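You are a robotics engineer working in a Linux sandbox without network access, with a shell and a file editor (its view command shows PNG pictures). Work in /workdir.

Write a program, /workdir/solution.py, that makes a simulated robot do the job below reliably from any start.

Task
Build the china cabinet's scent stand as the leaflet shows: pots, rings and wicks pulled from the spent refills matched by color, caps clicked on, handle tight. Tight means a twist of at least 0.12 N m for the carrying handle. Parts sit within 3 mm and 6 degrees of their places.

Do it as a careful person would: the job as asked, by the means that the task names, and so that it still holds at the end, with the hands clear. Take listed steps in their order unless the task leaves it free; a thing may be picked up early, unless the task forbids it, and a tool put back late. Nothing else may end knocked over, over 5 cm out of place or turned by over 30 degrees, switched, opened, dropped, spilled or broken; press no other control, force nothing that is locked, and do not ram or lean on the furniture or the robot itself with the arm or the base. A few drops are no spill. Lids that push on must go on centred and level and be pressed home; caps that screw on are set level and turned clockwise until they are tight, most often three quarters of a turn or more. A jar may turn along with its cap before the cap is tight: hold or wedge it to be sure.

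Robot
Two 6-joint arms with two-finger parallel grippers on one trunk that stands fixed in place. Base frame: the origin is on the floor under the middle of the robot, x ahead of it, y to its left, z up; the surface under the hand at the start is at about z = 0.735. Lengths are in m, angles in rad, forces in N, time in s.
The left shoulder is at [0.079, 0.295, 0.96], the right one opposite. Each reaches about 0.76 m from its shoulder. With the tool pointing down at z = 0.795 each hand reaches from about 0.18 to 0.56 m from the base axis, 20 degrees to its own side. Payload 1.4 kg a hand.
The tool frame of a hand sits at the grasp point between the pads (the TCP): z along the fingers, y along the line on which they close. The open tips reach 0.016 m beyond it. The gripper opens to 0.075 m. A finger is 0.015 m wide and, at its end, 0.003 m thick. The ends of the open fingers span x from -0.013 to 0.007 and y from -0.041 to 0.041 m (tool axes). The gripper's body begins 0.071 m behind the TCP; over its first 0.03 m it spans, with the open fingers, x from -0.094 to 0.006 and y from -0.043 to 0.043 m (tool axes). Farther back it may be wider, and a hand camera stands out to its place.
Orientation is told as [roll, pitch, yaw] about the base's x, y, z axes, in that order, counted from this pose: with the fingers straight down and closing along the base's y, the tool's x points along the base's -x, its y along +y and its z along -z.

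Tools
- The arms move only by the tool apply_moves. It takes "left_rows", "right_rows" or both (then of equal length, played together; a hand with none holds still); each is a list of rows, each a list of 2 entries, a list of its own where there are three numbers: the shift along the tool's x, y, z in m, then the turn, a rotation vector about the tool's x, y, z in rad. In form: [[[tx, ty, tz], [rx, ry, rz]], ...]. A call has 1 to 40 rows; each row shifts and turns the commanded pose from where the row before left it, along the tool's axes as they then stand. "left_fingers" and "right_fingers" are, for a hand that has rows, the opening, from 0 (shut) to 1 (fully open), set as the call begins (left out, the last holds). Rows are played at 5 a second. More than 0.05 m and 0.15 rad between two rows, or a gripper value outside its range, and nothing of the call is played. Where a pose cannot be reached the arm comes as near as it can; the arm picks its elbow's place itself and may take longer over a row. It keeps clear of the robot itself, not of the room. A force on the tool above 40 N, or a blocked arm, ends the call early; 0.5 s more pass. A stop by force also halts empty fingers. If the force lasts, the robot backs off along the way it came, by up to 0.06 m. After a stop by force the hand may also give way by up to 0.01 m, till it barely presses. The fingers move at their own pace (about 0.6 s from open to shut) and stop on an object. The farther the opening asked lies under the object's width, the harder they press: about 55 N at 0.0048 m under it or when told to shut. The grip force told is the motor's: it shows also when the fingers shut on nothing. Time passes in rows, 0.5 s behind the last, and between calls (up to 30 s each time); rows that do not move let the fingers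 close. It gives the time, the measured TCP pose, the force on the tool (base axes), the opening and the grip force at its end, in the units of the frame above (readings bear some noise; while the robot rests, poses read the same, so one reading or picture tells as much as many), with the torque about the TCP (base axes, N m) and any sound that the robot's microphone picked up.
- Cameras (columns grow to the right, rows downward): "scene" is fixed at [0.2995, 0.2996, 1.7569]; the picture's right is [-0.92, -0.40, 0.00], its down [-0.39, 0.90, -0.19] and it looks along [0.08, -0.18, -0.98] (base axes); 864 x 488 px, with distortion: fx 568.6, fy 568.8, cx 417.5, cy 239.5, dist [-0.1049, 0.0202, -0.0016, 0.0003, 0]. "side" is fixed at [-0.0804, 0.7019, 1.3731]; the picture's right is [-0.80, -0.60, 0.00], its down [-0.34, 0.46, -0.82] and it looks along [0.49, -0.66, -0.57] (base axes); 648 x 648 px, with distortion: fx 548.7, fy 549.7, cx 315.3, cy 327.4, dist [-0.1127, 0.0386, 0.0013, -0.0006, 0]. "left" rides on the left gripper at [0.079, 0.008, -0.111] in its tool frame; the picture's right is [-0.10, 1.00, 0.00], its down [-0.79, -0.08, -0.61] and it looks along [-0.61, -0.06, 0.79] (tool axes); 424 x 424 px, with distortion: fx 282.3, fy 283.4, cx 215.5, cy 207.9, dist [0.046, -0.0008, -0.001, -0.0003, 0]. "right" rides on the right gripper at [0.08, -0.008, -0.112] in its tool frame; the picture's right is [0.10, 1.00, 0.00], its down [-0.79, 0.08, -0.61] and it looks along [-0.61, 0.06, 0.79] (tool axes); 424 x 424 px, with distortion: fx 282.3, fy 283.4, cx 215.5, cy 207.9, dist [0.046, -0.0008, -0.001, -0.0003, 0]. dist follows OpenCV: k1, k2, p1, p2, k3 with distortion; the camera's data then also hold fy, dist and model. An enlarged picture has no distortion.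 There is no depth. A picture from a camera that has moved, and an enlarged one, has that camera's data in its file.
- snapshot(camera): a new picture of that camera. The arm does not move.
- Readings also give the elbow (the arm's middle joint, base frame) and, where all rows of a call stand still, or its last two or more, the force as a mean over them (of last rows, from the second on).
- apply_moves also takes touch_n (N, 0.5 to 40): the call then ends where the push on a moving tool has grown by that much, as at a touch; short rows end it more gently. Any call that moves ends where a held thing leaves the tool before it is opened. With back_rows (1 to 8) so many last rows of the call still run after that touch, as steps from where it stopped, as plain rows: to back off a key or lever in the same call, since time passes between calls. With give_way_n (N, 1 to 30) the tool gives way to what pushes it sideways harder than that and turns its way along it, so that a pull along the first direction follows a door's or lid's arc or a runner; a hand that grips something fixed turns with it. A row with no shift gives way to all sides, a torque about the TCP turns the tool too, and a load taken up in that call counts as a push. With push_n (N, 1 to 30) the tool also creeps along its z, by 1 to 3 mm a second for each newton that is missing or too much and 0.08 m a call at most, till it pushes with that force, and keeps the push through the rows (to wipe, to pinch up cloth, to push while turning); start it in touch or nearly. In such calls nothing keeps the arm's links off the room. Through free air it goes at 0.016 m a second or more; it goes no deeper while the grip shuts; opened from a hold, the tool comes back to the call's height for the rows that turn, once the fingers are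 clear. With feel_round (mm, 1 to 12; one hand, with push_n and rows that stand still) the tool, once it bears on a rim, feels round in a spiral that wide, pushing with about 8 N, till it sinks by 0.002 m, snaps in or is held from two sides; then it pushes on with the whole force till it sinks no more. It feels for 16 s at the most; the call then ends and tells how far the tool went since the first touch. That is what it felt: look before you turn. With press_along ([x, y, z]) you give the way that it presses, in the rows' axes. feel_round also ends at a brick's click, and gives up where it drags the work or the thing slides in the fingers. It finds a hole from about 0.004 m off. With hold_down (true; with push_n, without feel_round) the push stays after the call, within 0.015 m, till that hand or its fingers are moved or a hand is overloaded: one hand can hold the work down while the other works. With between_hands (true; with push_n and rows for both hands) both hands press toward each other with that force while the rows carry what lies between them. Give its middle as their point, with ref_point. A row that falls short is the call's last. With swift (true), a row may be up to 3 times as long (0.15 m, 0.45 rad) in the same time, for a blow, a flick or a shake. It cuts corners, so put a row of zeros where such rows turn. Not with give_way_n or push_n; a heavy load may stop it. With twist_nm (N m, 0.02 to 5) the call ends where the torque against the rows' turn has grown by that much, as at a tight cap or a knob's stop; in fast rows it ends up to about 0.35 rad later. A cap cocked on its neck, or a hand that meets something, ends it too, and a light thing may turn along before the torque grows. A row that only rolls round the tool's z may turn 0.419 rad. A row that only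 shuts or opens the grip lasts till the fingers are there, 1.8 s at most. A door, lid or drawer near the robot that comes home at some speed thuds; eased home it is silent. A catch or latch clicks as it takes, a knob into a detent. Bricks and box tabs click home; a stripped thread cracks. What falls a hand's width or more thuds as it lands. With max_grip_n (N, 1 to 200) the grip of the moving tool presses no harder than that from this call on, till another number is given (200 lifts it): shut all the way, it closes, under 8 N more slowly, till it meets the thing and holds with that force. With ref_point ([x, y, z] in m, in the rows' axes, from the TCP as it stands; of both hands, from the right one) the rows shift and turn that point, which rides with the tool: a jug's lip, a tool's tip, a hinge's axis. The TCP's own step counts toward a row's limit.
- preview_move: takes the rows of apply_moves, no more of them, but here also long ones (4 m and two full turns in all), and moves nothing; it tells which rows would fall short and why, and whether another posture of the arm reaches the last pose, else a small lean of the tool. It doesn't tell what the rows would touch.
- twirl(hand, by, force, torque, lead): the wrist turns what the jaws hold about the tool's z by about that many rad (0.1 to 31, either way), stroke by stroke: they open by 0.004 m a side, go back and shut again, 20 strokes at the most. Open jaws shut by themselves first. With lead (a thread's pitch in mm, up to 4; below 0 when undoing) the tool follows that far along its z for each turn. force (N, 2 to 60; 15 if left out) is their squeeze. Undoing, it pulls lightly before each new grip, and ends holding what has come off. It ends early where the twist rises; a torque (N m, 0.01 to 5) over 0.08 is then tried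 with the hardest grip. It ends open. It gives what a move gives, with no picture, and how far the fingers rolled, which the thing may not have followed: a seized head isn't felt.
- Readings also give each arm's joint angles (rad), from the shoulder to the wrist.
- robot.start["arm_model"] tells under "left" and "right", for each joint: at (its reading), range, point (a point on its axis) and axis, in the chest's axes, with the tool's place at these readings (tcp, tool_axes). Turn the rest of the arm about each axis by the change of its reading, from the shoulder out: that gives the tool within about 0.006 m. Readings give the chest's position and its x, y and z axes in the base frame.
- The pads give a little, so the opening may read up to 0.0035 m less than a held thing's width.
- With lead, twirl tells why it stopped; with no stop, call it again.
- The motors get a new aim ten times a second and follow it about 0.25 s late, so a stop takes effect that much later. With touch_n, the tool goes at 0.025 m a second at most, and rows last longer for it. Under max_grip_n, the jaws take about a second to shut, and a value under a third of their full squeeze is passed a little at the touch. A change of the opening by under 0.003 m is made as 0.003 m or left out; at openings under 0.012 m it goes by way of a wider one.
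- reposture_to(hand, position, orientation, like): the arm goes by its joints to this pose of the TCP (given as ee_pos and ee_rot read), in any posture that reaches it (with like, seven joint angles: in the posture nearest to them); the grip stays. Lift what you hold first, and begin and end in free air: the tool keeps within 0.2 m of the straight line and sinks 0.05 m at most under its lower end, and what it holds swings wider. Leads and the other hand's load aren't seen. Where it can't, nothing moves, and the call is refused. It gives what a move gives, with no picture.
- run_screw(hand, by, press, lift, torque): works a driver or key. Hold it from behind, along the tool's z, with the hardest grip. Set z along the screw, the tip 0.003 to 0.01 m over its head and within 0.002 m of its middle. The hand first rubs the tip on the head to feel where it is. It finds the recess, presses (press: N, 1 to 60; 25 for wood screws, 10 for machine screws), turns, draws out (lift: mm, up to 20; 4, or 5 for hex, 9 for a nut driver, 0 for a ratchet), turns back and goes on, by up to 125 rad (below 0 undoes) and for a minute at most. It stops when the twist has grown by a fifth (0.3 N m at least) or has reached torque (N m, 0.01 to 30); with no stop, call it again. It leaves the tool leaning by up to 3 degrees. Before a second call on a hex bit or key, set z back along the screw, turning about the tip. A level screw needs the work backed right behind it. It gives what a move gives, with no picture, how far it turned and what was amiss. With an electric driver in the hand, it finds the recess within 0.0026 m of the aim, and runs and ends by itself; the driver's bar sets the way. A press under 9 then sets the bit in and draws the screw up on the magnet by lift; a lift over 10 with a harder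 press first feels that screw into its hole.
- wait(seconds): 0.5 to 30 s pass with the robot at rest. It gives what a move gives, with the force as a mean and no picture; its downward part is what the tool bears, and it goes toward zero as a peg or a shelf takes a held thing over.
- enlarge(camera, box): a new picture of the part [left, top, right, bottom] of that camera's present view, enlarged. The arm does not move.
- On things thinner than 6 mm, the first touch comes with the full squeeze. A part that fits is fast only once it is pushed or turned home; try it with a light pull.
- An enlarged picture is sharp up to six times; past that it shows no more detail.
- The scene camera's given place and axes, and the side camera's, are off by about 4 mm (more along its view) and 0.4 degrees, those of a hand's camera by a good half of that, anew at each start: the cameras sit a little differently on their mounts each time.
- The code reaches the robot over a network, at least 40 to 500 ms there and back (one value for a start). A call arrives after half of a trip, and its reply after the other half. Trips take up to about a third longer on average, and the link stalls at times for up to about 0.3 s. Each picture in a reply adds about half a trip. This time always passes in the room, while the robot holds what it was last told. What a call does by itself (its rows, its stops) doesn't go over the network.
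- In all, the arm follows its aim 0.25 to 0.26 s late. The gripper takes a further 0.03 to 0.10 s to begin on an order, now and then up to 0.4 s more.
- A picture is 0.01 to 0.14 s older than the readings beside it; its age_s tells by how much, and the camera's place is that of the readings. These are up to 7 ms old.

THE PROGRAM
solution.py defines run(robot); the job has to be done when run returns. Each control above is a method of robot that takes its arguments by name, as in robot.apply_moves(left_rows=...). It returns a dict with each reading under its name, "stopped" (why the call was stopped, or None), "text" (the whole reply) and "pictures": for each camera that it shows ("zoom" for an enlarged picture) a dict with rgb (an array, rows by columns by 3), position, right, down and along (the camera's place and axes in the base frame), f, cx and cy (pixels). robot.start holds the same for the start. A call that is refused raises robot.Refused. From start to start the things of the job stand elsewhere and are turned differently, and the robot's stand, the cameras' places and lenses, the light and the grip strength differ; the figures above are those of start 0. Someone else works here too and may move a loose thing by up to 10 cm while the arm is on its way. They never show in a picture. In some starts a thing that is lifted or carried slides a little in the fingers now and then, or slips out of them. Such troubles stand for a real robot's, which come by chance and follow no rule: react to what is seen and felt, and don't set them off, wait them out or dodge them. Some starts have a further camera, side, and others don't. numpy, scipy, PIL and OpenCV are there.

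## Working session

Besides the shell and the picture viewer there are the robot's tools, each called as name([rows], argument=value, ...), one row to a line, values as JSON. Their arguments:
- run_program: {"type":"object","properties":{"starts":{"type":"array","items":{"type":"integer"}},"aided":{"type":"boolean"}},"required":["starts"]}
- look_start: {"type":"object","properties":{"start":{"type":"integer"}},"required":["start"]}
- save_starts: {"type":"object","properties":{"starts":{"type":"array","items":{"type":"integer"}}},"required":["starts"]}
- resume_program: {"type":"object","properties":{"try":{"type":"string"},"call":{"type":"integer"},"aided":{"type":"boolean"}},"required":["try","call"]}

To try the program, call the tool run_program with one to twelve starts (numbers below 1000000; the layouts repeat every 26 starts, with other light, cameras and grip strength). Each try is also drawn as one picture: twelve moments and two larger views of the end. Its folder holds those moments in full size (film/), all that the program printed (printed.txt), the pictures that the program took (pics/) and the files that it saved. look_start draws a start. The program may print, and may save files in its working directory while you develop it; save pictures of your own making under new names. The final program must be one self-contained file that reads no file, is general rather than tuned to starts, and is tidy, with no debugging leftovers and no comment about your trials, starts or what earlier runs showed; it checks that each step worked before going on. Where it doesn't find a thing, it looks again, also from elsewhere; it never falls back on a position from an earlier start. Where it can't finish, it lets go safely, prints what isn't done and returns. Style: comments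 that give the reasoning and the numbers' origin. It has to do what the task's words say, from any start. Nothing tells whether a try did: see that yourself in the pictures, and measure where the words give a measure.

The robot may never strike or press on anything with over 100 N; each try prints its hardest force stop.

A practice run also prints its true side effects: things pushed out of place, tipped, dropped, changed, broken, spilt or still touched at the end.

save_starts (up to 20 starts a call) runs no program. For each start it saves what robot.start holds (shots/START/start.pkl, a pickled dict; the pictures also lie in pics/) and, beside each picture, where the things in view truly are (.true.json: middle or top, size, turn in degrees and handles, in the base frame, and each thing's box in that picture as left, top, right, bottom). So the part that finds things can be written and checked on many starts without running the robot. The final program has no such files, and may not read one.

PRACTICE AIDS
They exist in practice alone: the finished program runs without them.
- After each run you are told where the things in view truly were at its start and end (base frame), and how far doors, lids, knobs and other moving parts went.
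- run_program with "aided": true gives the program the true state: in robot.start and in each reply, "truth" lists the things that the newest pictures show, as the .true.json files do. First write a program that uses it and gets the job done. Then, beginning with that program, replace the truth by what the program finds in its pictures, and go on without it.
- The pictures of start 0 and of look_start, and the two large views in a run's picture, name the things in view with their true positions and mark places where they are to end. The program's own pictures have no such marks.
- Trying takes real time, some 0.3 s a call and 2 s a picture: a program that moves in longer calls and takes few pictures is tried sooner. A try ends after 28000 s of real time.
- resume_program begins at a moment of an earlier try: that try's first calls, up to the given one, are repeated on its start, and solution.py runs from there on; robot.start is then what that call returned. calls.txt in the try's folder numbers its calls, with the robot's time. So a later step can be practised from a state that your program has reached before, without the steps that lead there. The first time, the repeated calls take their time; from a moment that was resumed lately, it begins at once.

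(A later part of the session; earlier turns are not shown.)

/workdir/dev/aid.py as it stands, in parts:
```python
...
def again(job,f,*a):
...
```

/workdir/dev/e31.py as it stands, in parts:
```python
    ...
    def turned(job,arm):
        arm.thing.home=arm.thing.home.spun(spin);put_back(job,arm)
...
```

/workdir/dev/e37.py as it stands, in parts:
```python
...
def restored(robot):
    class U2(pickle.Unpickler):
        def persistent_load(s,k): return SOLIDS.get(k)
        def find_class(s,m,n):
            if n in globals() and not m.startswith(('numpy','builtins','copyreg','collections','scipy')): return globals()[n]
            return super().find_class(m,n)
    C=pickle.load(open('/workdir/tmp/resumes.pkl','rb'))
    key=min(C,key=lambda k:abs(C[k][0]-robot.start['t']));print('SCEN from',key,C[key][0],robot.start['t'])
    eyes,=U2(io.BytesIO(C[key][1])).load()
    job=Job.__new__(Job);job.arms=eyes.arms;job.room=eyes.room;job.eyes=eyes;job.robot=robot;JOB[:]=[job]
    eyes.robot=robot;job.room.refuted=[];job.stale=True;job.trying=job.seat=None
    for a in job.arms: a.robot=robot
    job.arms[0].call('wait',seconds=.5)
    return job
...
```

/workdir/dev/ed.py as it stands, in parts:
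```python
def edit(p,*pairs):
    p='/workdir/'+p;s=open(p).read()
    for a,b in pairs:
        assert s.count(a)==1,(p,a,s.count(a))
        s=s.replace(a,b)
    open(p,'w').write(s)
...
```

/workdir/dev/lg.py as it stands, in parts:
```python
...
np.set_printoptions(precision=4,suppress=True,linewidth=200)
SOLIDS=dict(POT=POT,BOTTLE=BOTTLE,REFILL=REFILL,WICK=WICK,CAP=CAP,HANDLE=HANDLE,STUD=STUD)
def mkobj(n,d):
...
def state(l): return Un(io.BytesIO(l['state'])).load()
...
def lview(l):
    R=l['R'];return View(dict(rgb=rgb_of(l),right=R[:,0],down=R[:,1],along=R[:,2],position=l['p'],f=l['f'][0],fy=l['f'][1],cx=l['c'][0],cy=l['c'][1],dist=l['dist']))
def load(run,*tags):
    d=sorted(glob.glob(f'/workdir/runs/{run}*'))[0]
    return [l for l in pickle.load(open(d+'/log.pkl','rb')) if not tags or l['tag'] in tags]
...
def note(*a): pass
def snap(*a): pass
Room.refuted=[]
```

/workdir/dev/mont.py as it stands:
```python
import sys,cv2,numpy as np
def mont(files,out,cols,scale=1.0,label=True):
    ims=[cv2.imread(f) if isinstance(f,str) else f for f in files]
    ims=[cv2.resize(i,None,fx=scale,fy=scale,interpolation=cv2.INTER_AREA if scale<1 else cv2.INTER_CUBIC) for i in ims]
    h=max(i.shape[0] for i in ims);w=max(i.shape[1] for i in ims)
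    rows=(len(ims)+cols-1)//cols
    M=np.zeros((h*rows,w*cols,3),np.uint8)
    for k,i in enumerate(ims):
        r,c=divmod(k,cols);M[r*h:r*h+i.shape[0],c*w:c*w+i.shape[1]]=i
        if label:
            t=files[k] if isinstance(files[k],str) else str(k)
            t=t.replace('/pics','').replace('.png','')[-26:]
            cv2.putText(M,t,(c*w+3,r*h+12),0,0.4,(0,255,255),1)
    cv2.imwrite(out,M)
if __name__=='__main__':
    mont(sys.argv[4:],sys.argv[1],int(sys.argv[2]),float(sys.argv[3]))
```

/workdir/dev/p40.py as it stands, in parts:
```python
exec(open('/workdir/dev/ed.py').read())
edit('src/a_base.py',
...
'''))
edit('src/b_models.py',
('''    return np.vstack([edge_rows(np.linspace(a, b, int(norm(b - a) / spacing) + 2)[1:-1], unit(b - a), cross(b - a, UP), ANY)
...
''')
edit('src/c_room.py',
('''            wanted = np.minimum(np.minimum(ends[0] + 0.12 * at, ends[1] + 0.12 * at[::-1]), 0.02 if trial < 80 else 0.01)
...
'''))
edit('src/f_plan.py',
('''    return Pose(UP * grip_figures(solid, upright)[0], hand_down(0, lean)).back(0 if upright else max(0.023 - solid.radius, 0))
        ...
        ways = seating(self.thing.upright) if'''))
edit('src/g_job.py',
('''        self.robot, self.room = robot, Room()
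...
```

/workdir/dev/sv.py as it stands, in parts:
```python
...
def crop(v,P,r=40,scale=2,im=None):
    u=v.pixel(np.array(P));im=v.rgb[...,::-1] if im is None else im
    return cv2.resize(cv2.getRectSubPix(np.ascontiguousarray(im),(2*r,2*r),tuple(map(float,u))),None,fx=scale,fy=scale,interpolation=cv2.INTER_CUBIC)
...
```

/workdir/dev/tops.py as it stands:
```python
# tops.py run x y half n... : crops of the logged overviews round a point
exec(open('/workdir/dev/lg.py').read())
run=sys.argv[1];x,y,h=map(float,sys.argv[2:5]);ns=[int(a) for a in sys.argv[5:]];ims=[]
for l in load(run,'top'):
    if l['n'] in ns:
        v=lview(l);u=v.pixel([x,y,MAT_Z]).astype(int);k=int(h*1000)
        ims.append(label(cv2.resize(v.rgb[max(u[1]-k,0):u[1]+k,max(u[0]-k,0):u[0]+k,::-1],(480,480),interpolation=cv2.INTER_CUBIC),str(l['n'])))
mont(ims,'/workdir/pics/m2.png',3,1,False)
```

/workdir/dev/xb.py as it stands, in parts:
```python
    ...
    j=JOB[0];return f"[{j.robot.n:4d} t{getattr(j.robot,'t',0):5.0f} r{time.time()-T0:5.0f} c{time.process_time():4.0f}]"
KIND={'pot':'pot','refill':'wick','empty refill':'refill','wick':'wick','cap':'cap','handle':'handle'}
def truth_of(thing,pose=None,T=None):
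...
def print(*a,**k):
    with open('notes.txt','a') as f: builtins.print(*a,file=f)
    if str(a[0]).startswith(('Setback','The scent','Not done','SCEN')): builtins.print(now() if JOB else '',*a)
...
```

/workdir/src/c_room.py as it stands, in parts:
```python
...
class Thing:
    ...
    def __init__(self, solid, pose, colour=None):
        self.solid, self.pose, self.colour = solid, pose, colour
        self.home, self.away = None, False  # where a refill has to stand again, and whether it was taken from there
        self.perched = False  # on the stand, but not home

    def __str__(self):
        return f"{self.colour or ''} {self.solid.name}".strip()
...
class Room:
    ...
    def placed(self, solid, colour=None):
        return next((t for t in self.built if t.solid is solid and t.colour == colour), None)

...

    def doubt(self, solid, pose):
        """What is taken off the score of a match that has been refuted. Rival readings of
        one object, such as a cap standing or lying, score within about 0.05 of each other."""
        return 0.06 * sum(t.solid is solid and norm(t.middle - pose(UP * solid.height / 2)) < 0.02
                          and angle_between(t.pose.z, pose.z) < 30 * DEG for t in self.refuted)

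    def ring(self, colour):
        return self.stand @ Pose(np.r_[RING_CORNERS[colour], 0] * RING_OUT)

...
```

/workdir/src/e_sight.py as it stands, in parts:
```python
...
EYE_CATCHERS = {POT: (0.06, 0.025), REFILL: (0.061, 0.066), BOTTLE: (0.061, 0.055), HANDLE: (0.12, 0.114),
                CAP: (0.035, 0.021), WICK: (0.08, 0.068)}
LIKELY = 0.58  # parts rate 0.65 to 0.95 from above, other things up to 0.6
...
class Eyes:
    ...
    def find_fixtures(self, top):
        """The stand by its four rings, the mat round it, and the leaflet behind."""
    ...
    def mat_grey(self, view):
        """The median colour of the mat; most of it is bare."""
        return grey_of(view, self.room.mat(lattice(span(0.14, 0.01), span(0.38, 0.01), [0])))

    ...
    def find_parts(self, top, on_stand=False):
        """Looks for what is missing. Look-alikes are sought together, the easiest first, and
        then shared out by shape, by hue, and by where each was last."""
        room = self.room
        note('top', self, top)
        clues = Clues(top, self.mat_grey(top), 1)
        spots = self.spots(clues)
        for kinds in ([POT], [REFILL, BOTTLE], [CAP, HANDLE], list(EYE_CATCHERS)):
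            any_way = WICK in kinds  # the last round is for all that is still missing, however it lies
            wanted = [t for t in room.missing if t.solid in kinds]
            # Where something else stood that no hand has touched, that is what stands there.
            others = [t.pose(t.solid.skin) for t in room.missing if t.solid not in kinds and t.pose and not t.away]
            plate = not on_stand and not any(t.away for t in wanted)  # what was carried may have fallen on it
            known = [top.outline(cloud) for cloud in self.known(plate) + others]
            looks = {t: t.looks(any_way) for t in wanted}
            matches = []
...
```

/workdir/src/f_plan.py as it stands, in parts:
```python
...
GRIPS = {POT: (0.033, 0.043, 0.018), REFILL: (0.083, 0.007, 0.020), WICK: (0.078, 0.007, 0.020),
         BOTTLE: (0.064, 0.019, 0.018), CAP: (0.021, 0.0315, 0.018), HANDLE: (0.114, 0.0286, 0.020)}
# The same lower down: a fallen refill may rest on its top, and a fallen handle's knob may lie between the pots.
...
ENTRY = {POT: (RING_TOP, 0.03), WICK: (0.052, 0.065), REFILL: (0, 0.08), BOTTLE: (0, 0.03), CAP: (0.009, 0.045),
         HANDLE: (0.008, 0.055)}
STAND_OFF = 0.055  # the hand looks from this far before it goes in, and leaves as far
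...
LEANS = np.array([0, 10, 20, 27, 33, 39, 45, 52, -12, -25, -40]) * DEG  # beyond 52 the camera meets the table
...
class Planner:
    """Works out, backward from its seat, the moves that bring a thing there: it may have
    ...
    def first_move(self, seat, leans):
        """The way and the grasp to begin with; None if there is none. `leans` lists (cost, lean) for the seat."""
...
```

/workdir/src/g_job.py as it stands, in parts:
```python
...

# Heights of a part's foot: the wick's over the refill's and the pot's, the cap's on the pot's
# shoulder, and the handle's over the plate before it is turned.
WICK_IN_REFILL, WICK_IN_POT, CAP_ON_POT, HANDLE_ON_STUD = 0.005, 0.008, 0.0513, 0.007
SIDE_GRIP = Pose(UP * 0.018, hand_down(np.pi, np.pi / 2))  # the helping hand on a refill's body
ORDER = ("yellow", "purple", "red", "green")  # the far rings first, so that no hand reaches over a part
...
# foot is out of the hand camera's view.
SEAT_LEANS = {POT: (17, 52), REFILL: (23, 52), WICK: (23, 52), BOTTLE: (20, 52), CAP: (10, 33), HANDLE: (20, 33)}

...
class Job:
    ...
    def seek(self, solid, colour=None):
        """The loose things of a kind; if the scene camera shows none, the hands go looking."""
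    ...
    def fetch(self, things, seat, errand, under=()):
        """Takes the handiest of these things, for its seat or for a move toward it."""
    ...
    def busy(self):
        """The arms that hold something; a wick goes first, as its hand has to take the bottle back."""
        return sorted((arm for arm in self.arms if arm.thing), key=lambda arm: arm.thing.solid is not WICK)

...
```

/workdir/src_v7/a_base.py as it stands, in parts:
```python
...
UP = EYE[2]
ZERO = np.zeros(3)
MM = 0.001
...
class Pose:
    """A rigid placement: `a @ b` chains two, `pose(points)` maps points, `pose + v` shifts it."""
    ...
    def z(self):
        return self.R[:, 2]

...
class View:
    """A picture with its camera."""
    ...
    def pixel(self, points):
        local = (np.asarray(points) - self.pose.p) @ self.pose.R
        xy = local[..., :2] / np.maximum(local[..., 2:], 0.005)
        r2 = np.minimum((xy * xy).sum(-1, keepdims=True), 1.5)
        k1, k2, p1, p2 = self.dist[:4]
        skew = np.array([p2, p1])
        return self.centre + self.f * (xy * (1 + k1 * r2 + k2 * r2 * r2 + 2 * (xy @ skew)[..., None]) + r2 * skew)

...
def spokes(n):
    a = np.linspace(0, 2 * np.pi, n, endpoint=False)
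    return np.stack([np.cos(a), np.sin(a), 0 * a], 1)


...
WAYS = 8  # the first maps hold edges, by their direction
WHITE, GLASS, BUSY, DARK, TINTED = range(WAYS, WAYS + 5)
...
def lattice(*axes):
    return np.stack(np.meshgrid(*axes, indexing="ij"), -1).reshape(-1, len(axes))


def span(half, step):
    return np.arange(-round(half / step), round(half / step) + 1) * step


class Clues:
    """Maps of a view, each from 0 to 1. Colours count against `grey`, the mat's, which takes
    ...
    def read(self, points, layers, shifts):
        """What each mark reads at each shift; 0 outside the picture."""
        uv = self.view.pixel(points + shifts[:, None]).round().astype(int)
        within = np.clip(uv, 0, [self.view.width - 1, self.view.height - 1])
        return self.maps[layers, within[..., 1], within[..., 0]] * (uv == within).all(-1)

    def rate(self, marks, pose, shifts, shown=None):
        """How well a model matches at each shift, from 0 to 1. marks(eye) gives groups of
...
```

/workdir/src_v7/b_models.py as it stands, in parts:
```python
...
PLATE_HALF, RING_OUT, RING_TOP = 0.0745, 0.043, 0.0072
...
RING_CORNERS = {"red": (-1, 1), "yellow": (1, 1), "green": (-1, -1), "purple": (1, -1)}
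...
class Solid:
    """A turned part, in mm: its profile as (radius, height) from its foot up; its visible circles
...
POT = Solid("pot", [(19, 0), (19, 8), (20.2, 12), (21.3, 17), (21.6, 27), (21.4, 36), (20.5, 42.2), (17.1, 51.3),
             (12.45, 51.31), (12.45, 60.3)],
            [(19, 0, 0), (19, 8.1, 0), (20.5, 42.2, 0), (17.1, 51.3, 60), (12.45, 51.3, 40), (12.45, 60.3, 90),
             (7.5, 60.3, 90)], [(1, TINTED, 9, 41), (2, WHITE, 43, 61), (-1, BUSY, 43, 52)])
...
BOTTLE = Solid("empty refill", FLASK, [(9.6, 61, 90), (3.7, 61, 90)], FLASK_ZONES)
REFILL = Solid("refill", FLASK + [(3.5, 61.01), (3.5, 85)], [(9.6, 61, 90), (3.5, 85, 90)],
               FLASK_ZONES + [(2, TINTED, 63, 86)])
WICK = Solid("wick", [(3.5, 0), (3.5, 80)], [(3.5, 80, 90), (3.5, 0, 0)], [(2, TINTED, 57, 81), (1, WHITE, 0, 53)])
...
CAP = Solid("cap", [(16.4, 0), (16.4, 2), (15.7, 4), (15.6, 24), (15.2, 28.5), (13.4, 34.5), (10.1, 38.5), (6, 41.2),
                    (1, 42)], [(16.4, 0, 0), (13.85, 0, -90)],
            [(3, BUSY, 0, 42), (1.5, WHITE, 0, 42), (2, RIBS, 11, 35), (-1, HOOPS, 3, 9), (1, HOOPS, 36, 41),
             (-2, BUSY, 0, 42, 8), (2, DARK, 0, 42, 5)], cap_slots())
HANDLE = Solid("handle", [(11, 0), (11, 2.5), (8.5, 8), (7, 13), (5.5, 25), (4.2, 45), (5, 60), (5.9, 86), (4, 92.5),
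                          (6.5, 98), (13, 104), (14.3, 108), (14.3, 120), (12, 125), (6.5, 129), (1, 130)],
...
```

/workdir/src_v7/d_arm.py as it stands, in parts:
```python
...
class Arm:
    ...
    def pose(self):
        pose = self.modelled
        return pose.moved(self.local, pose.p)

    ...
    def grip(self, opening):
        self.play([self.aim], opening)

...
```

resume_program(try="038_start205", call=642, aided=true)

```text
start 205: the program ran to its end; ended at 1396 s after 123 calls; force stops 0; side effects: none; picture: runs/049_start205/film.png
truly, at the start (base frame, m): yellow scent pot middle [0.307, 0.037, 0.773], turned 21.0 degrees; yellow wick middle [0.365, 0.332, 0.788], turned -99.0 degrees; purple scent pot middle [0.349, 0.253, 0.773], turned -99.0 degrees; purple wick middle [0.365, -0.138, 0.788], turned -93.0 degrees; red scent pot middle [0.435, -0.048, 0.773], turned -90.0 degrees; red wick middle [0.44, 0.427, 0.788], turned -87.0 degrees; green scent pot middle [0.436, 0.222, 0.773], turned -159.0 degrees; green wick middle [0.44, -0.233, 0.788], turned -81.0 degrees; pierced cap middle [0.606, 0.288, 0.759], turned 53.0 degrees; pierced cap middle [0.554, 0.023, 0.759], turned -111.0 degrees; pierced cap middle [0.604, 0.337, 0.759], turned 171.0 degrees; pierced cap middle [0.46, -0.109, 0.759], turned -100.0 degrees; carrying handle middle [0.565, 0.097, 0.808], turned 0.0 degrees; lilac refill bottle middle [0.365, -0.138, 0.773], turned -93.0 degrees; pine refill bottle middle [0.44, -0.233, 0.773], turned -81.0 degrees; lemon refill bottle middle [0.365, 0.332, 0.773], turned -99.0 degrees
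truly, at the end (base frame, m): yellow scent pot middle [0.474, 0.139, 0.789], turned 44.0 degrees; yellow wick middle [0.474, 0.14, 0.807], turned -135.0 degrees; purple scent pot middle [0.473, 0.054, 0.789], turned -112.0 degrees; purple wick middle [0.472, 0.055, 0.807], turned -62.0 degrees; red scent pot middle [0.388, 0.14, 0.789], turned -77.0 degrees; red wick middle [0.389, 0.139, 0.807], turned -137.0 degrees; green scent pot middle [0.388, 0.054, 0.789], turned 176.0 degrees; green wick middle [0.387, 0.054, 0.807], turned -46.0 degrees; pierced cap middle [0.388, 0.14, 0.832], turned 96.0 degrees; pierced cap middle [0.388, 0.054, 0.832], turned -174.0 degrees; pierced cap middle [0.473, 0.054, 0.832], turned 66.0 degrees; pierced cap middle [0.474, 0.139, 0.832], turned 149.0 degrees; carrying handle middle [0.43, 0.097, 0.827], turned -32.0 degrees; lemon refill bottle middle [0.363, 0.332, 0.773], turned -99.0 degrees; cherry refill bottle middle [0.442, 0.429, 0.773], turned -87.0 degrees; pine refill bottle middle [0.44, -0.231, 0.773], turned -82.0 degrees
 SCEN from ('038_start205', 642) 1107.2 1107.2
[  12 t 1124 r   20 c   3] SCEN topple 180 0 foot [0.5631 0.0899 0.7722]
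[  16 t 1130 r   30 c   3] SCEN lies [('carrying han', [0.588, 0.123, 0.751], 93, -92.0)]
[  22 t 1138 r   44 c  10] SCEN seen (array([0.5931, 0.1131, 0.7521]), array([ 0.998 , -0.0349, -0.0523]))
[  33 t 1167 r   71 c  16] SCEN lifted handle at 0.109 believed tilt 94 [('carrying han', [0.585, 0.124, 0.785], 93, -93.0)]
[  52 t 1206 r  118 c  26] SCEN lifted handle at 0.108 believed tilt 114 [('carrying han', [0.368, 0.387, 0.793], 89, 45.0)]
[  71 t 1243 r  171 c  34] SCEN lifted handle at 0.114 believed tilt 1 [('carrying han', [0.482, 0.301, 0.84], 1, -45.0)]
[ 123 t 1395 r  451 c  38] The scent stand is built.
```

```bash
cd /workdir && cut -c1-215 runs/048_start205/notes.txt | grep -v "stroke" | sed -n '6,52p'; python3 dev/tops.py 048 0.47 0.25 0.24 $(grep -a "survey" runs/048_start205/notes.txt | sed 's/^\[ *\([0-9]*\).*/\1/' | sed -n '2,7p')
```

```text
[  10 t 1122 r   17 c   3] clasp left handle lean 27 w 0.0279
SCEN topple -22 0 foot [0.5644 0.0888 0.7726]
SCEN lies [('carrying han', [0.488, 0.103, 0.767], 82, -73.0)]
[  23 t 1139 r   41 c   4] check stand share 0.67/627 [ 0.  -0.4] 0.1
[  23 t 1139 r   52 c  15] survey loose 5 built 12 missing []
SCEN seen (array([0.4913, 0.0945, 0.7662]), array([-0.9624,  0.2222,  0.1564]))
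[  23 t 1139 r   54 c  17] plan handle left cost 1.1 at [0.4913 0.0945 0.7662] rest [0.564  0.2801 0.7644]
[  26 t 1160 r   69 c  18]   close left handle  score 0.96 share 0.71/126 moved [ 1.1 -0.9  0.1] [-0.4 -2.   1.1] est-true [ 4.4 -9.4 -0.7] tilt 83.1/82 yaw 168/-73.0
[  30 t 1165 r   74 c  18] clasp left handle lean 12 w 0.0097
SCEN lifted handle at 0.024 believed tilt 82 [('carrying han', [0.491, 0.104, 0.798], 80, -67.0)]
[  37 t 1177 r   95 c  18] down left handle [0.5839 0.2678 0.7538]
[  41 t 1181 r  103 c  19] check stand share 0.71/598 [ 0.1 -0.6] -0.0
[  41 t 1181 r  114 c  31] survey loose 5 built 12 missing []
[  41 t 1181 r  115 c  31] plan handle left cost 1.8 at [0.5382 0.2951 0.7561] rest [0.4836 0.3008 0.8637]
[  44 t 1200 r  128 c  32]   close left handle  score 0.71 share 0.49/130 moved [-7.6 -1.  -2.6] [ 0.3  0.4 -7. ] est-true [  3.6 -13.9  -2.5] tilt 88.1/88 yaw 143/-114.0
[  45 t 1200 r  130 c  33]   close left handle  score 0.77 share 0.49/65 moved [-6.6  4.4 -7.8] [ 3.6  6.3 -1. ] est-true [ 4.7 -8.5 -7.7] tilt 81.2/88 yaw 149/-114.0
[  51 t 1209 r  144 c  33] clasp left handle lean 48 w 0.0277
SCEN lifted handle at 0.12 believed tilt 87 [('carrying han', [0.519, 0.306, 0.786], 87, -111.0)]
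[  55 t 1218 r  160 c  33]   close left handle held score 0.80 share 0.55/42 moved [-0.7  1.6 -0.2] [ 1.3  0.4 -0.1] est-true [ 5.5 -5.1 -5.8] tilt 1.8/4 yaw -67/93.0
[  59 t 1226 r  178 c  33] down left handle [0.4882 0.2947 0.743 ]
[  63 t 1229 r  184 c  34] check stand share 0.70/594 [ 0.2 -0.7] -0.1
[  63 t 1229 r  196 c  45] survey loose 5 built 12 missing []
[  63 t 1229 r  204 c  54] plan handle left cost 0.8 at [0.5802 0.3601 0.7561] rest [ 0.3344 -0.2393  0.7626]
[  66 t 1256 r  224 c  55]   close left handle  score 0.87 share 0.69/170 moved [-0.2  8.2  1.5] [ 0.2 -0.   0.1] est-true [  4.  -10.6   1.6] tilt 88.3/88 yaw 86/-177.0
[  72 t 1263 r  231 c  55] clasp left handle lean 43 w 0.0271
SCEN lifted handle at 0.107 believed tilt 88 [('carrying han', [0.574, 0.378, 0.79], 88, -178.0)]
[  80 t 1282 r  258 c  55] down left handle [ 0.3357 -0.1337  0.754 ]
[  84 t 1290 r  265 c  56] check stand share 0.72/609 [ 0.1 -0.6] 0.0
[  84 t 1290 r  277 c  68] survey loose 5 built 12 missing []
[  84 t 1290 r  277 c  68] plan handle right cost 1.6 at [ 0.3392 -0.1965  0.7561] rest [ 0.4197 -0.0681  0.863 ]
[  87 t 1308 r  286 c  69]   close right handle  score 0.93 share 0.68/134 moved [-2.2 -3.7 -0.2] [ 3.7 -0.   0. ] est-true [  2.  -12.2  -0.1] tilt 92.2/88 yaw -90/6.0
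[  88 t 1308 r  288 c  70]   close right handle  score 0.95 share 0.70/121 moved [-2.2 -2.7 -0.4] [15.7  0.  -0.3] est-true [  2.  -11.2  -0.3] tilt 104.2/88 yaw -90/6.0
[  92 t 1316 r  296 c  70] clasp right handle lean 43 w 0.0271
SCEN lifted handle at 0.12 believed tilt 92 [('carrying han', [0.335, -0.187, 0.792], 88, 7.0)]
[  96 t 1326 r  312 c  70]   close right handle held score 0.80 share 0.68/113 moved [-0.4  0.1 -0.2] [ 1.  -1.8  0.4] est-true [  2.3 -12.   -0.5] tilt 2.7/0 yaw 42/-158.0
[ 100 t 1332 r  323 c  70] down right handle [ 0.4272 -0.0635  0.743 ]
[ 104 t 1336 r  336 c  72] check stand share 0.71/603 [ 0.2 -0.6] -0.0
[ 104 t 1336 r  346 c  82] survey loose 5 built 12 missing []
[ 104 t 1336 r  346 c  82] plan handle left cost 0.0 at [ 0.4326 -0.0582  0.808 ] rest None
[ 107 t 1355 r  361 c  82]   close left handle  score 0.70 share 0.62/188 moved [ 0.  -3.9  0.2] [-0.2  0.5  0. ] est-true [  4.6 -13.    0.2] tilt 0.5/0 yaw 25/-158.0
[ 110 t 1359 r  367 c  82] clasp left handle lean 20 w 0.0273
SCEN lifted handle at 0.114 believed tilt 1 [('carrying han', [0.426, -0.048, 0.839], 1, -158.0)]
[ 114 t 1366 r  376 c  83]   stand left moved [-0.6 -2.1 -0.3]
[ 115 t 1366 r  378 c  84]   close left handle held score 0.86 share 0.65/164 moved [-0.4 -0.6  0.1] [-0.   0.1 -0. ] est-true [ 6.5 -8.9 -1.8] tilt 0.3/0 yaw 4/-99.0
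[ 117 t 1369 r  382 c  84]   stand left moved [-0.2 -0.1  0.1]
[ 118 t 1371 r  384 c  84] above left handle lean 20 miss [ 0.  -0.3 12.9]
[ 122 t 1375 r  390 c  84] lowered handle height -1.9 miss [ 2.8 -1.2]
```

View /workdir/pics/m2.png

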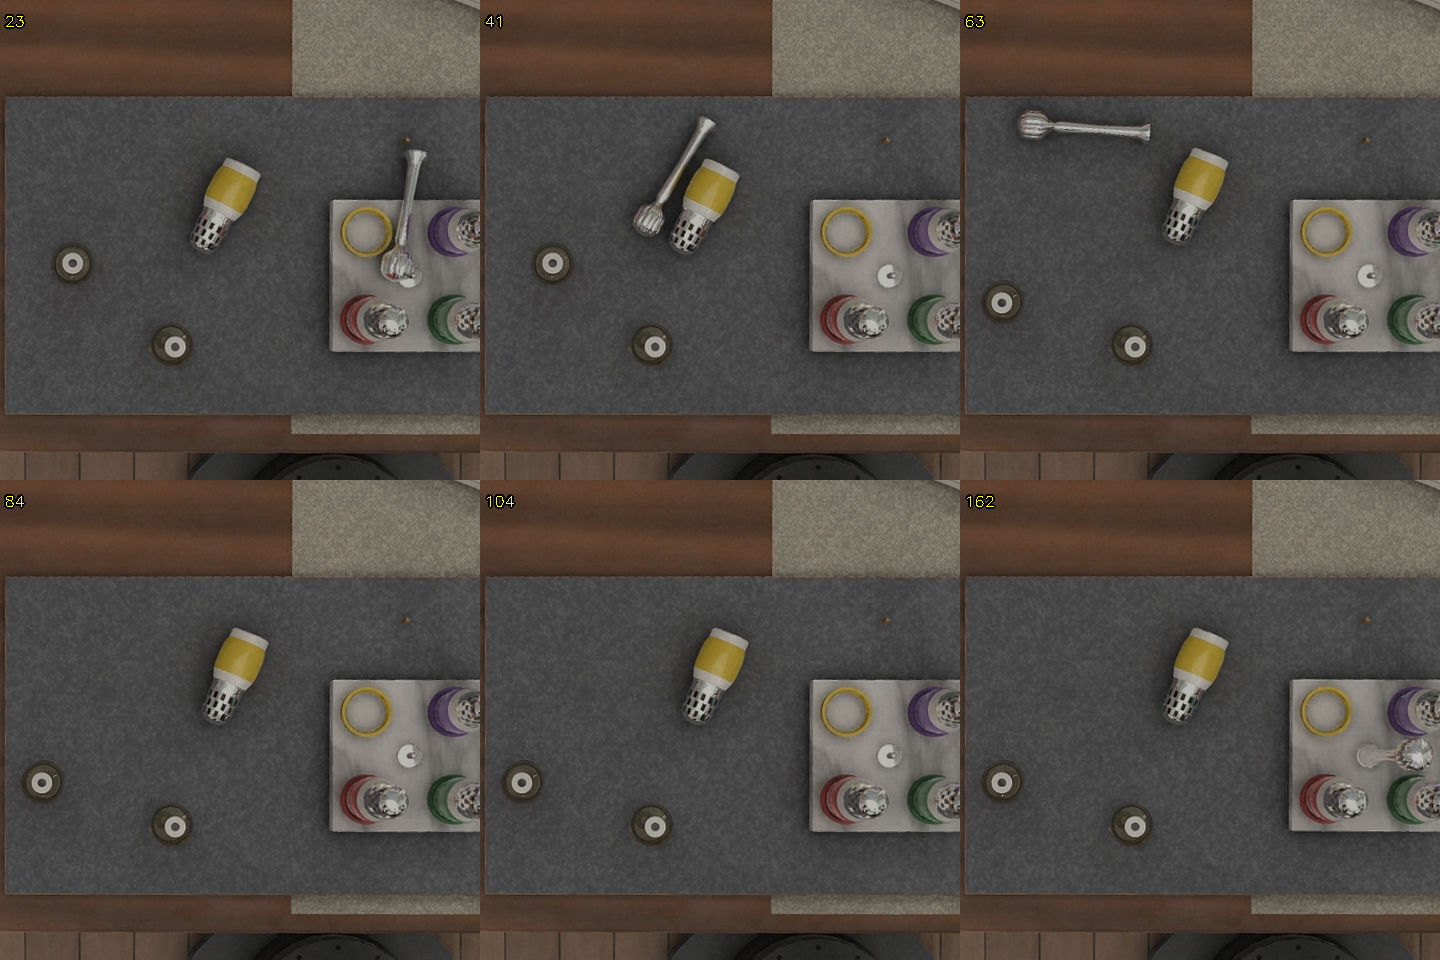

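```bash
cd /workdir && ls runs/*/log.pkl | wc -l && cat > dev/q50.py <<'E'
"""Features of filled and empty rings in the logged overviews."""
exec(open('/workdir/dev/lg.py').read())
out=[]
for d in sorted(d for p in sys.argv[2:] for d in glob.glob('/workdir/runs/'+p+'*')):
    if not os.path.exists(d+'/log.pkl'): continue
    L=[l for l in pickle.load(open(d+'/log.pkl','rb')) if l['tag']=='top']
    for l in L[::3]+L[-1:]:
        try: eyes,=state(l)
        except Exception as e: print(d,e);break
        r=eyes.room;v=lview(l);u=v.pixel(r.stand.p).astype(int);k=170
        R=l['R'];crop=View(dict(rgb=v.rgb[u[1]-k:u[1]+k,u[0]-k:u[0]+k],right=R[:,0],down=R[:,1],along=R[:,2],position=l['p'],f=l['f'][0],cx=l['c'][0]-u[0]+k,cy=l['c'][1]-u[1]+k))
        out.append(dict(run=os.path.basename(d),n=l['n'],rgb=crop.rgb.copy(),p=l['p'],R=R,f=l['f'],c=crop.centre,dist=l['dist'],grey=eyes.mat_grey(v),stand=(r.stand.p,r.stand.R),
            built=[(t.solid.name,t.colour,t.pose.p) for t in r.built]))
    print(d,len(out),flush=True)
pickle.dump(out,open(sys.argv[1],'wb'))
E
(OMP_NUM_THREADS=1 python3 dev/q50.py tmp/rings_a.pkl 028 | tail -1 &  OMP_NUM_THREADS=1 python3 dev/q50.py tmp/rings_b.pkl 03 045 048 | tail -1; wait)
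```

```text
117
/workdir/runs/028_start126 70
/workdir/runs/048_start205 329
```

```bash
cd /workdir && python3 - <<'E'
exec(open('dev/ed.py').read())
edit('src/b_models.py',
('''HANDLE = Solid("handle"''','''# A pot that is knocked out of its ring keeps its cap, which sits on its shoulder.
CAP_ON_POT = 0.0513
CAPPED = Solid("capped pot", np.c_[np.r_[POT.r[:8], CAP.r], np.r_[POT.z[:8], CAP.z + CAP_ON_POT + 1e-5]] / MM,
               [(19, 0, 0), (19, 8.1, 0), (20.5, 42.2, 0), (17.1, 51.3, 60)],
               [(2, TINTED, 9, 41), (1, WHITE, 43, 51), (2, BUSY, 55, 94)])
HANDLE = Solid("handle"'''))
edit('src/g_job.py',
('''# Heights of a part's foot: the wick's over the refill's and the pot's, the cap's on the pot's
# shoulder, and the handle's over the plate before it is turned.
WICK_IN_REFILL, WICK_IN_POT, CAP_ON_POT, HANDLE_ON_STUD = 0.005, 0.008, 0.0513, 0.007
''','''# Heights of a part's foot: the wick's over the refill's and the pot's, the handle's over the plate before it is turned.
WICK_IN_REFILL, WICK_IN_POT, HANDLE_ON_STUD = 0.005, 0.008, 0.007
'''))
E
sed -i 's/HANDLE=HANDLE,STUD=STUD)/HANDLE=HANDLE,STUD=STUD,CAPPED=CAPPED)/' dev/lg.py dev/xb.py dev/mock.py
sed -i "s/KIND={'pot':'pot',/KIND={'pot':'pot','capped pot':'pot',/" dev/xb.py
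cat > dev/q51.py <<'E'
exec(open('/workdir/dev/lg.py').read())
D=pickle.load(open('tmp/rings_a.pkl','rb'))+pickle.load(open('tmp/rings_b.pkl','rb'));F={};ims=[]
for l in D:
    v=lview(l);c=Clues(v,l['grey'],1);stand=Pose(*l['stand'])
    for col,corner in RING_CORNERS.items():
        seat=stand@Pose(np.r_[corner,0]*RING_OUT);n=sum(b[1]==col for b in l['built'])
        disc=seat(np.vstack([r*spokes(int(r*1500)) for r in (.004,.008,.012)]))
        m=lambda k,P=disc:c.read(P,np.full(len(P),k),ZERO[None])[0]
        sh=lattice(span(.002,.002),span(.002,.002),[0])
        F.setdefault(n,[]).append((np.maximum(m(BUSY),m(TINTED)).mean(),c.rate(POT.marks,seat,sh).max(),c.rate(CAPPED.marks,seat,sh).max(),c.maps[:8].max(0)[tuple(v.pixel(disc).round().astype(int).T[::-1])].mean(),l['run'],l['n'],col))
pickle.dump(F,open('tmp/ringf.pkl','wb'))
for n in sorted(F):
    A=np.array([f[:4] for f in F[n]]);print(n,len(A));print(np.percentile(A,[0,1,5,50,95,99,100],axis=0).T.round(2))
for n,k in ((1,0),(2,0),(3,0),(3,2)): print(n,k,[(round(float(f[k]),2),)+f[4:] for f in sorted(F[n],key=lambda f:f[k])[:14]])
print([(round(float(f[0]),2),)+f[4:] for f in sorted(F[0],key=lambda f:-f[0])[:8]])
E
OMP_NUM_THREADS=1 python3 dev/q51.py
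```

```text
0 470
[[0.   0.   0.   0.   0.02 0.04 1.  ]
 [0.33 0.34 0.39 0.43 0.64 0.67 0.7 ]
 [0.17 0.18 0.2  0.24 0.4  0.43 0.46]
 [0.11 0.2  0.22 0.3  0.39 0.41 0.49]]
1 200
[[0.13 0.14 0.2  0.31 0.52 0.85 0.85]
 [0.6  0.71 0.73 0.8  0.86 0.87 0.87]
 [0.37 0.5  0.52 0.62 0.69 0.74 0.74]
 [0.5  0.51 0.53 0.64 0.77 0.81 0.86]]
2 410
[[0.09 0.15 0.21 0.33 0.54 0.64 0.86]
 [0.55 0.63 0.68 0.75 0.81 0.84 0.85]
 [0.39 0.47 0.55 0.66 0.73 0.74 0.76]
 [0.48 0.49 0.52 0.63 0.78 0.83 0.89]]
3 516
[[0.   0.02 0.57 0.72 0.86 0.91 0.92]
 [0.37 0.39 0.52 0.69 0.75 0.76 0.78]
 [0.21 0.26 0.58 0.85 0.91 0.92 0.94]
 [0.22 0.39 0.58 0.77 0.88 0.89 0.9 ]]
1 0 [(0.13, '031_start123', 253, 'green'), (0.13, '038_start205', 262, 'green'), (0.14, '031_start123', 293, 'green'), (0.14, '031_start123', 293, 'green'), (0.16, '031_start112', 280, 'green'), (0.16, '028_start107', 251, 'green'), (0.18, '031_start122', 253, 'green'), (0.2, '028_start107', 251, 'purple'), (0.2, '028_start107', 112, 'purple'), (0.2, '035_start56', 107, 'green'), (0.2, '028_start105', 258, 'green'), (0.21, '031_start128', 288, 'green'), (0.21, '038_start217', 295, 'green'), (0.23, '037_start179', 298, 'green')]
2 0 [(0.09, '038_start205', 470, 'green'), (0.1, '038_start205', 547, 'green'), (0.11, '038_start205', 406, 'green'), (0.13, '031_start112', 641, 'green'), (0.15, '031_start112', 568, 'green'), (0.16, '031_start112', 427, 'green'), (0.16, '028_start107', 657, 'green'), (0.16, '028_start107', 585, 'green'), (0.17, '028_start107', 513, 'green'), (0.18, '028_start107', 442, 'green'), (0.18, '031_start128', 437, 'green'), (0.18, '028_start107', 442, 'purple'), (0.18, '028_start105', 726, 'green'), (0.19, '031_start112', 503, 'green')]
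3 0 [(0.0, '048_start205', 63, 'yellow'), (0.0, '048_start205', 162, 'yellow'), (0.0, '048_start205', 162, 'yellow'), (0.01, '038_start228', 869, 'red'), (0.01, '038_start228', 851, 'red'), (0.02, '038_start228', 893, 'red'), (0.02, '038_start228', 887, 'red'), (0.03, '038_start228', 748, 'red'), (0.05, '038_start228', 823, 'red'), (0.06, '038_start228', 788, 'red'), (0.43, '038_start205', 642, 'green'), (0.47, '038_start205', 701, 'green'), (0.49, '048_start205', 162, 'green'), (0.49, '048_start205', 162, 'green')]
3 2 [(0.21, '048_start205', 162, 'yellow'), (0.21, '048_start205', 162, 'yellow'), (0.22, '048_start205', 63, 'yellow'), (0.25, '038_start228', 748, 'red'), (0.25, '038_start228', 788, 'red'), (0.25, '038_start228', 823, 'red'), (0.3, '038_start228', 893, 'red'), (0.3, '038_start228', 869, 'red'), (0.3, '038_start228', 887, 'red'), (0.3, '038_start228', 851, 'red'), (0.47, '031_start112', 758, 'green'), (0.47, '031_start112', 758, 'green'), (0.47, '028_start105', 883, 'green'), (0.47, '031_start114', 871, 'yellow')]
[(1.0, '038_start210', 118, 'green'), (1.0, '038_start210', 142, 'green'), (1.0, '038_start210', 175, 'green'), (0.05, '034_start75', 197, 'purple'), (0.05, '034_start75', 197, 'purple'), (0.04, '038_start233', 7, 'red'), (0.04, '038_start228', 7, 'red'), (0.03, '038_start203', 7, 'red')]
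```

```bash
cd /workdir && python3 - <<'E'
import pickle,numpy as np
F=pickle.load(open('tmp/ringf.pkl','rb'))
for w in (1,2,3):
  print('w',w)
  for n in sorted(F):
    s=np.sort([w*f[0]+f[3] for f in F[n]]);print(n,s[:14].round(2) if n else s[-12:].round(2))
E
sed -n '/def check_stand/,/def sight_stand/p' src/e_sight.py; sed -n '/    def survey/,/def seek/p;/def leave/,/def cap_pot/p;/def advance/,/def recover/p' src/g_job.py
```

```text
w 1
0 [0.42 0.42 0.42 0.42 0.43 0.43 0.43 0.43 0.43 1.48 1.48 1.49]
1 [0.7  0.71 0.71 0.71 0.72 0.73 0.73 0.73 0.78 0.79 0.79 0.79 0.81 0.81]
2 [0.64 0.64 0.68 0.7  0.7  0.7  0.7  0.71 0.72 0.72 0.73 0.74 0.76 0.77]
3 [0.22 0.22 0.22 0.39 0.4  0.4  0.41 0.41 0.48 0.52 1.15 1.15 1.18 1.19]
w 2
0 [0.44 0.44 0.44 0.44 0.45 0.45 0.45 0.46 0.47 2.48 2.48 2.49]
1 [0.84 0.86 0.86 0.87 0.87 0.87 0.91 0.92 0.96 0.99 1.   1.02 1.03 1.04]
2 [0.73 0.75 0.79 0.85 0.86 0.86 0.86 0.87 0.88 0.88 0.88 0.91 0.94 0.95]
3 [0.22 0.22 0.22 0.41 0.42 0.42 0.43 0.44 0.54 0.58 1.61 1.69 1.7  1.72]
w 3
0 [0.47 0.47 0.47 0.47 0.47 0.47 0.49 0.49 0.51 3.48 3.48 3.49]
1 [0.97 0.99 1.01 1.01 1.02 1.03 1.11 1.12 1.14 1.2  1.21 1.24 1.26 1.28]
2 [0.82 0.85 0.89 1.   1.01 1.02 1.02 1.03 1.03 1.05 1.06 1.1  1.12 1.13]
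3 [0.22 0.22 0.22 0.42 0.43 0.44 0.44 0.46 0.59 0.64 2.04 2.16 2.21 2.21]
    def check_stand(self, top):
        """Follows the stand if it has been shifted or turned."""
        room = self.room

        def fit_from(pose):
            was = room.stand
            room.move_stand(pose)
            fit = Fit(top, self.stand_model, pose, ON_GROUND, (6, 4, 3, 2), shown=self.unhidden(None))
            room.move_stand(was)
            return fit

        fit = fit_from(room.stand)
        if fit.share < 0.5:  # someone may have moved it by up to 10 cm
            poses, shifts = [room.stand.spun(yaw) for yaw in span(np.pi, 4 * DEG)], span(0.12, 0.005)
            _, pose = Clues(top, self.mat_grey(top), 4).search(stand_marks, poses, lattice(shifts, shifts, [0]))
            fit = max(fit, fit_from(pose), key=lambda fit: fit.share)
        note('check', self, fit)
        if fit.share > 0.4 and norm(fit.pose.since(room.stand) * [1, 1, 1, 0, 0, PLATE_HALF]) > 1.5 * MM:
            room.move_stand(fit.pose)

    def sight_stand(self, arm):
    def survey(self):
        """Finds all loose things anew, with the arms out of the scene camera's view."""
        room = self.room
        for arm in self.arms:
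            if room.leaflet:
                self.park(arm)
            elif not arm.parked:  # the hands start well above everything and go up and out from there
                arm.follow(np.linspace(arm.q, arm.rest, 30))
        top = self.eyes.overview()
        if room.leaflet:
            self.eyes.check_stand(top)
        else:
            self.eyes.find_fixtures(top)
        room.missing += [t for t in room.loose if not t.perched]
        room.loose = [t for t in room.loose if t.perched]
        self.eyes.find_parts(top)
        if room.missing:
            self.eyes.find_parts(self.eyes.overview(), on_stand=any(t.pose for t in room.missing))
        self.stale = False
        note('survey', self)

    def seek(self, solid, colour=None):
    def leave(self, arm, seat):
        arm.thing.pose = seat
        self.room.built.append(arm.thing)
        self.let_go(arm)

    def check_seated(self, arm, thing):
        """Looks from outside whether a part that was let go sits home."""
        seat = thing.pose
        self.eyes.sight_stand(arm)
        self.room.built.remove(thing)
        self.room.loose.append(thing)
        thing.perched = True
        self.eyes.inspect(arm, thing, 3 * DEG)
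        note('left', self, arm, thing, seat)
        # A pot on its ring's rim is 7 mm too high; the camera tells heights to 2 or 3 mm.
        if norm((thing.middle - seat(UP * thing.solid.height / 2)) * [1, 1, 0.8]) > 0.004:
            raise Trouble(f"the {thing} does not sit home")
        thing.pose, thing.perched = seat, False
        self.room.loose.remove(thing)
        self.room.built.append(thing)

    def seat_pot(self, arm):
        pot, seat = arm.thing, self.room.ring(arm.thing.colour)
        self.insert(arm, seat)
        self.leave(arm, seat)
        self.check_seated(arm, pot)

    def insert_wick(self, arm):
        wick, pot = arm.thing, self.room.placed(POT, arm.thing.colour)
        seat = pot.pose + UP * WICK_IN_POT
        # The mouth leaves it 4 mm each way, so at need it goes in on a slant and drops the rest of the way.
        aim = self.insert(arm, seat, [pot], slants=span(12 * DEG, 6 * DEG))
        self.lower(arm, aim, np.array([28, 16, 6][:1 if angle_between(aim.z, UP) > 3 * DEG else 3]) * MM)
        self.leave(arm, seat)
        self.check_seated(arm, wick)

    def cap_pot(self, arm):
    def advance(self):
        """Does the next piece of work; False when there is none."""
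        room = self.room
        for arm in self.busy():
            arm.errand(arm)
            return True
        if self.stale:
            self.survey()
        for arm in self.arms:
            if arm.grey is None:
                self.calibrate(arm)
        if not self.undone():
            return False
        solid, colour = self.undone()[0]
        pot, wick = room.placed(POT, colour), room.placed(WICK, colour)
        if solid is BOTTLE:
            self.fetch(self.seek(BOTTLE, colour), self.seek(BOTTLE, colour)[0].home, self.put_back)
        elif solid is POT:
            self.fetch(self.seek(POT, colour), room.ring(colour), self.seat_pot)
        elif solid is WICK and any(t.solid is WICK and t.colour == colour for t in room.loose + room.missing):
            self.fetch(self.seek(WICK, colour), pot.pose + UP * WICK_IN_POT, self.insert_wick, [pot])
        elif solid is WICK:
            self.fetch(self.seek(REFILL, colour), pot.pose, self.pull_wick, [pot])
        elif solid is CAP:
            self.fetch(self.seek(CAP), pot.pose + UP * CAP_ON_POT, self.cap_pot, [pot, wick])
        elif room.placed(HANDLE):
            self.resume_handle()
        else:
            self.fetch(self.seek(HANDLE), room.stand + UP * HANDLE_ON_STUD, self.start_handle)
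        return True

    def recover(self):
```

```bash
cd /workdir && python3 - <<'E'
exec(open('dev/ed.py').read())
edit('src/c_room.py',
('''        self.perched = False  # on the stand, but not home
''','''        self.perched = False  # on the stand, but not home
        self.contents = []  # the wick and the cap of a pot that has left its ring
'''),
('''    def doubt(self, solid, pose):''','''    def unseat(self, pot):
        """A pot that has left its ring is sought as one piece with what was in it."""
        pot.contents += [t for t in self.built if t.colour == pot.colour and t is not pot]
        pot.solid = CAPPED if any(t.solid is CAP for t in pot.contents) else POT
        self.built = [t for t in self.built if t.colour != pot.colour]
        self.missing.append(pot)
        for thing in self.loose:
            thing.perched = False

    def reseat(self, pot):
        """Back in its ring it counts as its parts again. A wick with no cap over it may have fallen out meanwhile."""
        for part in pot.contents:
            part.pose, part.perched = pot.pose + UP * (part.pose.p - pot.pose.p), pot.solid is POT
            (self.loose if part.perched else self.built).append(part)
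        pot.solid, pot.contents = POT, []

    def doubt(self, solid, pose):'''))
edit('src/e_sight.py',
('''                CAP: (0.035, 0.021), WICK: (0.08, 0.068)}''','''                CAP: (0.035, 0.021), WICK: (0.08, 0.068), CAPPED: (0.086, 0.025)}'''),
("for kinds in ([POT], [REFILL","for kinds in ([POT, CAPPED], [REFILL"),
('''    def sight_stand(self, arm):''','''    def check_pots(self, top):
        """Sees whether each seated pot is still in its ring; what falls on one can knock it out."""
        room, clues = self.room, Clues(top, self.mat_grey(top), 1)
        floor = np.vstack([radius * spokes(int(radius * 1500)) for radius in (0.004, 0.008, 0.012)])
        for pot in [t for t in room.built if t.solid in (POT, CAPPED)]:
            reads = clues.read(pot.pose(floor), np.arange(TINTED + 1)[:, None], ZERO[None])
            # Of this sum of edges, glints and colour, the bare marble makes about 0.4 and a pot 0.8 or more.
            if reads[:WAYS].max(0).mean() + 3 * reads[[BUSY, TINTED]].max(0).mean() < 0.65:
                note('unseated', pot)
                room.unseat(pot)
            else:
                room.reseat(pot)

    def sight_stand(self, arm):'''))
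edit('src/f_plan.py',
('''         BOTTLE: (0.064, 0.019, 0.018), CAP: (0.021, 0.0315, 0.018), HANDLE: (0.114, 0.0286, 0.020)}''',
'''         BOTTLE: (0.064, 0.019, 0.018), CAP: (0.021, 0.0315, 0.018), HANDLE: (0.114, 0.0286, 0.020),
         CAPPED: (0.033, 0.043, 0.018)}'''),
('''         HANDLE: (0.008, 0.055)}''','''         HANDLE: (0.008, 0.055), CAPPED: (RING_TOP, 0.03)}'''))
edit('src/g_job.py',
('''CAP: (10, 33), HANDLE: (20, 33)}''','''CAP: (10, 33), HANDLE: (20, 33),
              CAPPED: (17, 52)}'''),
('''            self.eyes.find_fixtures(top)
''','''            self.eyes.find_fixtures(top)
        if not self.busy():  # what a hand holds may be meant for one of the pots
            self.eyes.check_pots(top)
'''),
('''        pot, wick = room.placed(POT, colour), room.placed(WICK, colour)
        if solid is BOTTLE:''','''        pot, wick = room.placed(POT, colour), room.placed(WICK, colour)
        about = [t.solid for t in room.loose + room.missing if t.colour == colour]
        if solid is BOTTLE:'''),
("self.fetch(self.seek(POT, colour), room.ring(colour), self.seat_pot)","self.fetch(self.seek(CAPPED if CAPPED in about else POT, colour), room.ring(colour), self.seat_pot)"),
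("        elif solid is WICK and any(t.solid is WICK and t.colour == colour for t in room.loose + room.missing):","        elif solid is WICK and WICK in about:"))
E
sed -i 's/^Room.refuted=\[\]/Room.refuted=[];Thing.contents=property(lambda t:t.__dict__.setdefault("_c",[]),lambda t,v:t.__dict__.__setitem__("_c",v))/' dev/lg.py
sed -i "s/    for a in job.arms: a.robot=robot/    for a in job.arms: a.robot=robot\n    for t in job.room.things+job.room.missing: t.contents=[]/" dev/e37.py
cat > dev/q52.py <<'E'
exec(open('/workdir/dev/lg.py').read())
import time
for l in load('048','close','top','stand'):
    T=[t['centre'] for t in l['truth'] or [] if 'cherry' in t['name']]
    if 38<l['n']<70: print(l['n'],l['tag'],T)
for run,n in (('048',23),('048',41),('048',162),('038_start228',748),('038_start228',851)):
    l=[l for l in load(run,'top') if l['n']==n][0]
    eyes,=state(l);r=eyes.room;r.refuted=[];r.shunned=[];v=lview(l);t0=time.time()
    eyes.check_pots(v);print(run,n,'missing',[str(t) for t in r.missing])
    eyes.find_parts(v);h=[t for t in r.loose if t.solid is CAPPED]
    print(' left missing',[str(t) for t in r.missing],[(t.pose(UP*.03),t.pose.z) for t in h],[(t['centre'],t['tilt']) for t in l['truth'] if 'pot' in t['name'] and t['tilt']>5],round(time.time()-t0))
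    for t in h:
        t0=time.time();m=Planner(r,eyes.arms,t).first_move(r.ring(t.colour),[(4*(lean-.3)**2,lean) for lean in LEANS]);print(' plan',m and (m[0].cost,m[0].arm.name,m[0].grip.z,m[0].rest and m[0].rest.p),round(time.time()-t0))
E
OMP_NUM_THREADS=1 python3 dev/q52.py
```

```text
41 top [[0.441, 0.429, 0.773]]
44 close [[0.441, 0.429, 0.773]]
45 close [[0.441, 0.429, 0.773]]
55 close [[0.441, 0.429, 0.773]]
63 top [[0.404, 0.458, 0.773]]
66 close [[0.404, 0.458, 0.773]]
048 23 missing ['handle', 'red empty refill', 'yellow empty refill', 'green empty refill', 'purple empty refill', 'yellow capped pot']
 left missing [] [(array([0.5127, 0.2652, 0.7646]), array([-0.8829,  0.4695,  0.    ]))] [([0.51, 0.275, 0.764], 95)] 11
 plan (np.float64(0.4012314833824988), 'left', array([ 0.9848,  0.    , -0.1736]), array([0.4854, 0.2955, 0.7646])) 1
048 41 missing ['yellow empty refill', 'red empty refill', 'green empty refill', 'purple empty refill', 'handle', 'yellow capped pot']
 left missing [] [(array([0.5123, 0.2659, 0.7646]), array([-0.8829,  0.4695,  0.    ]))] [([0.509, 0.276, 0.764], 95)] 11
 plan None 1
048 162 missing ['yellow empty refill', 'red empty refill', 'green empty refill', 'purple empty refill', 'yellow capped pot']
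 left missing [] [(array([0.5239, 0.2569, 0.7646]), array([-0.9135,  0.4067,  0.    ]))] [([0.52, 0.266, 0.764], 95)] 5
 plan (np.float64(1.085786731607975), 'left', array([ 0.9848,  0.    , -0.1736]), array([0.4854, 0.2955, 0.7646])) 1
038_start228 748 missing ['yellow empty refill', 'red empty refill', 'green empty refill', 'purple empty refill', 'handle', 'red capped pot']
 left missing [] [(array([0.4015, 0.0465, 0.7878]), array([-0.9563, -0.2924,  0.    ]))] [([0.409, 0.043, 0.782], 114)] 12
 plan None 1
038_start228 851 missing ['red empty refill', 'yellow empty refill', 'purple empty refill', 'green empty refill', 'handle', 'red capped pot']
 left missing [] [(array([0.4256, 0.0517, 0.7878]), array([-0.848 , -0.5299,  0.    ]))] [([0.43, 0.047, 0.781], 99)] 12
 plan None 1
```

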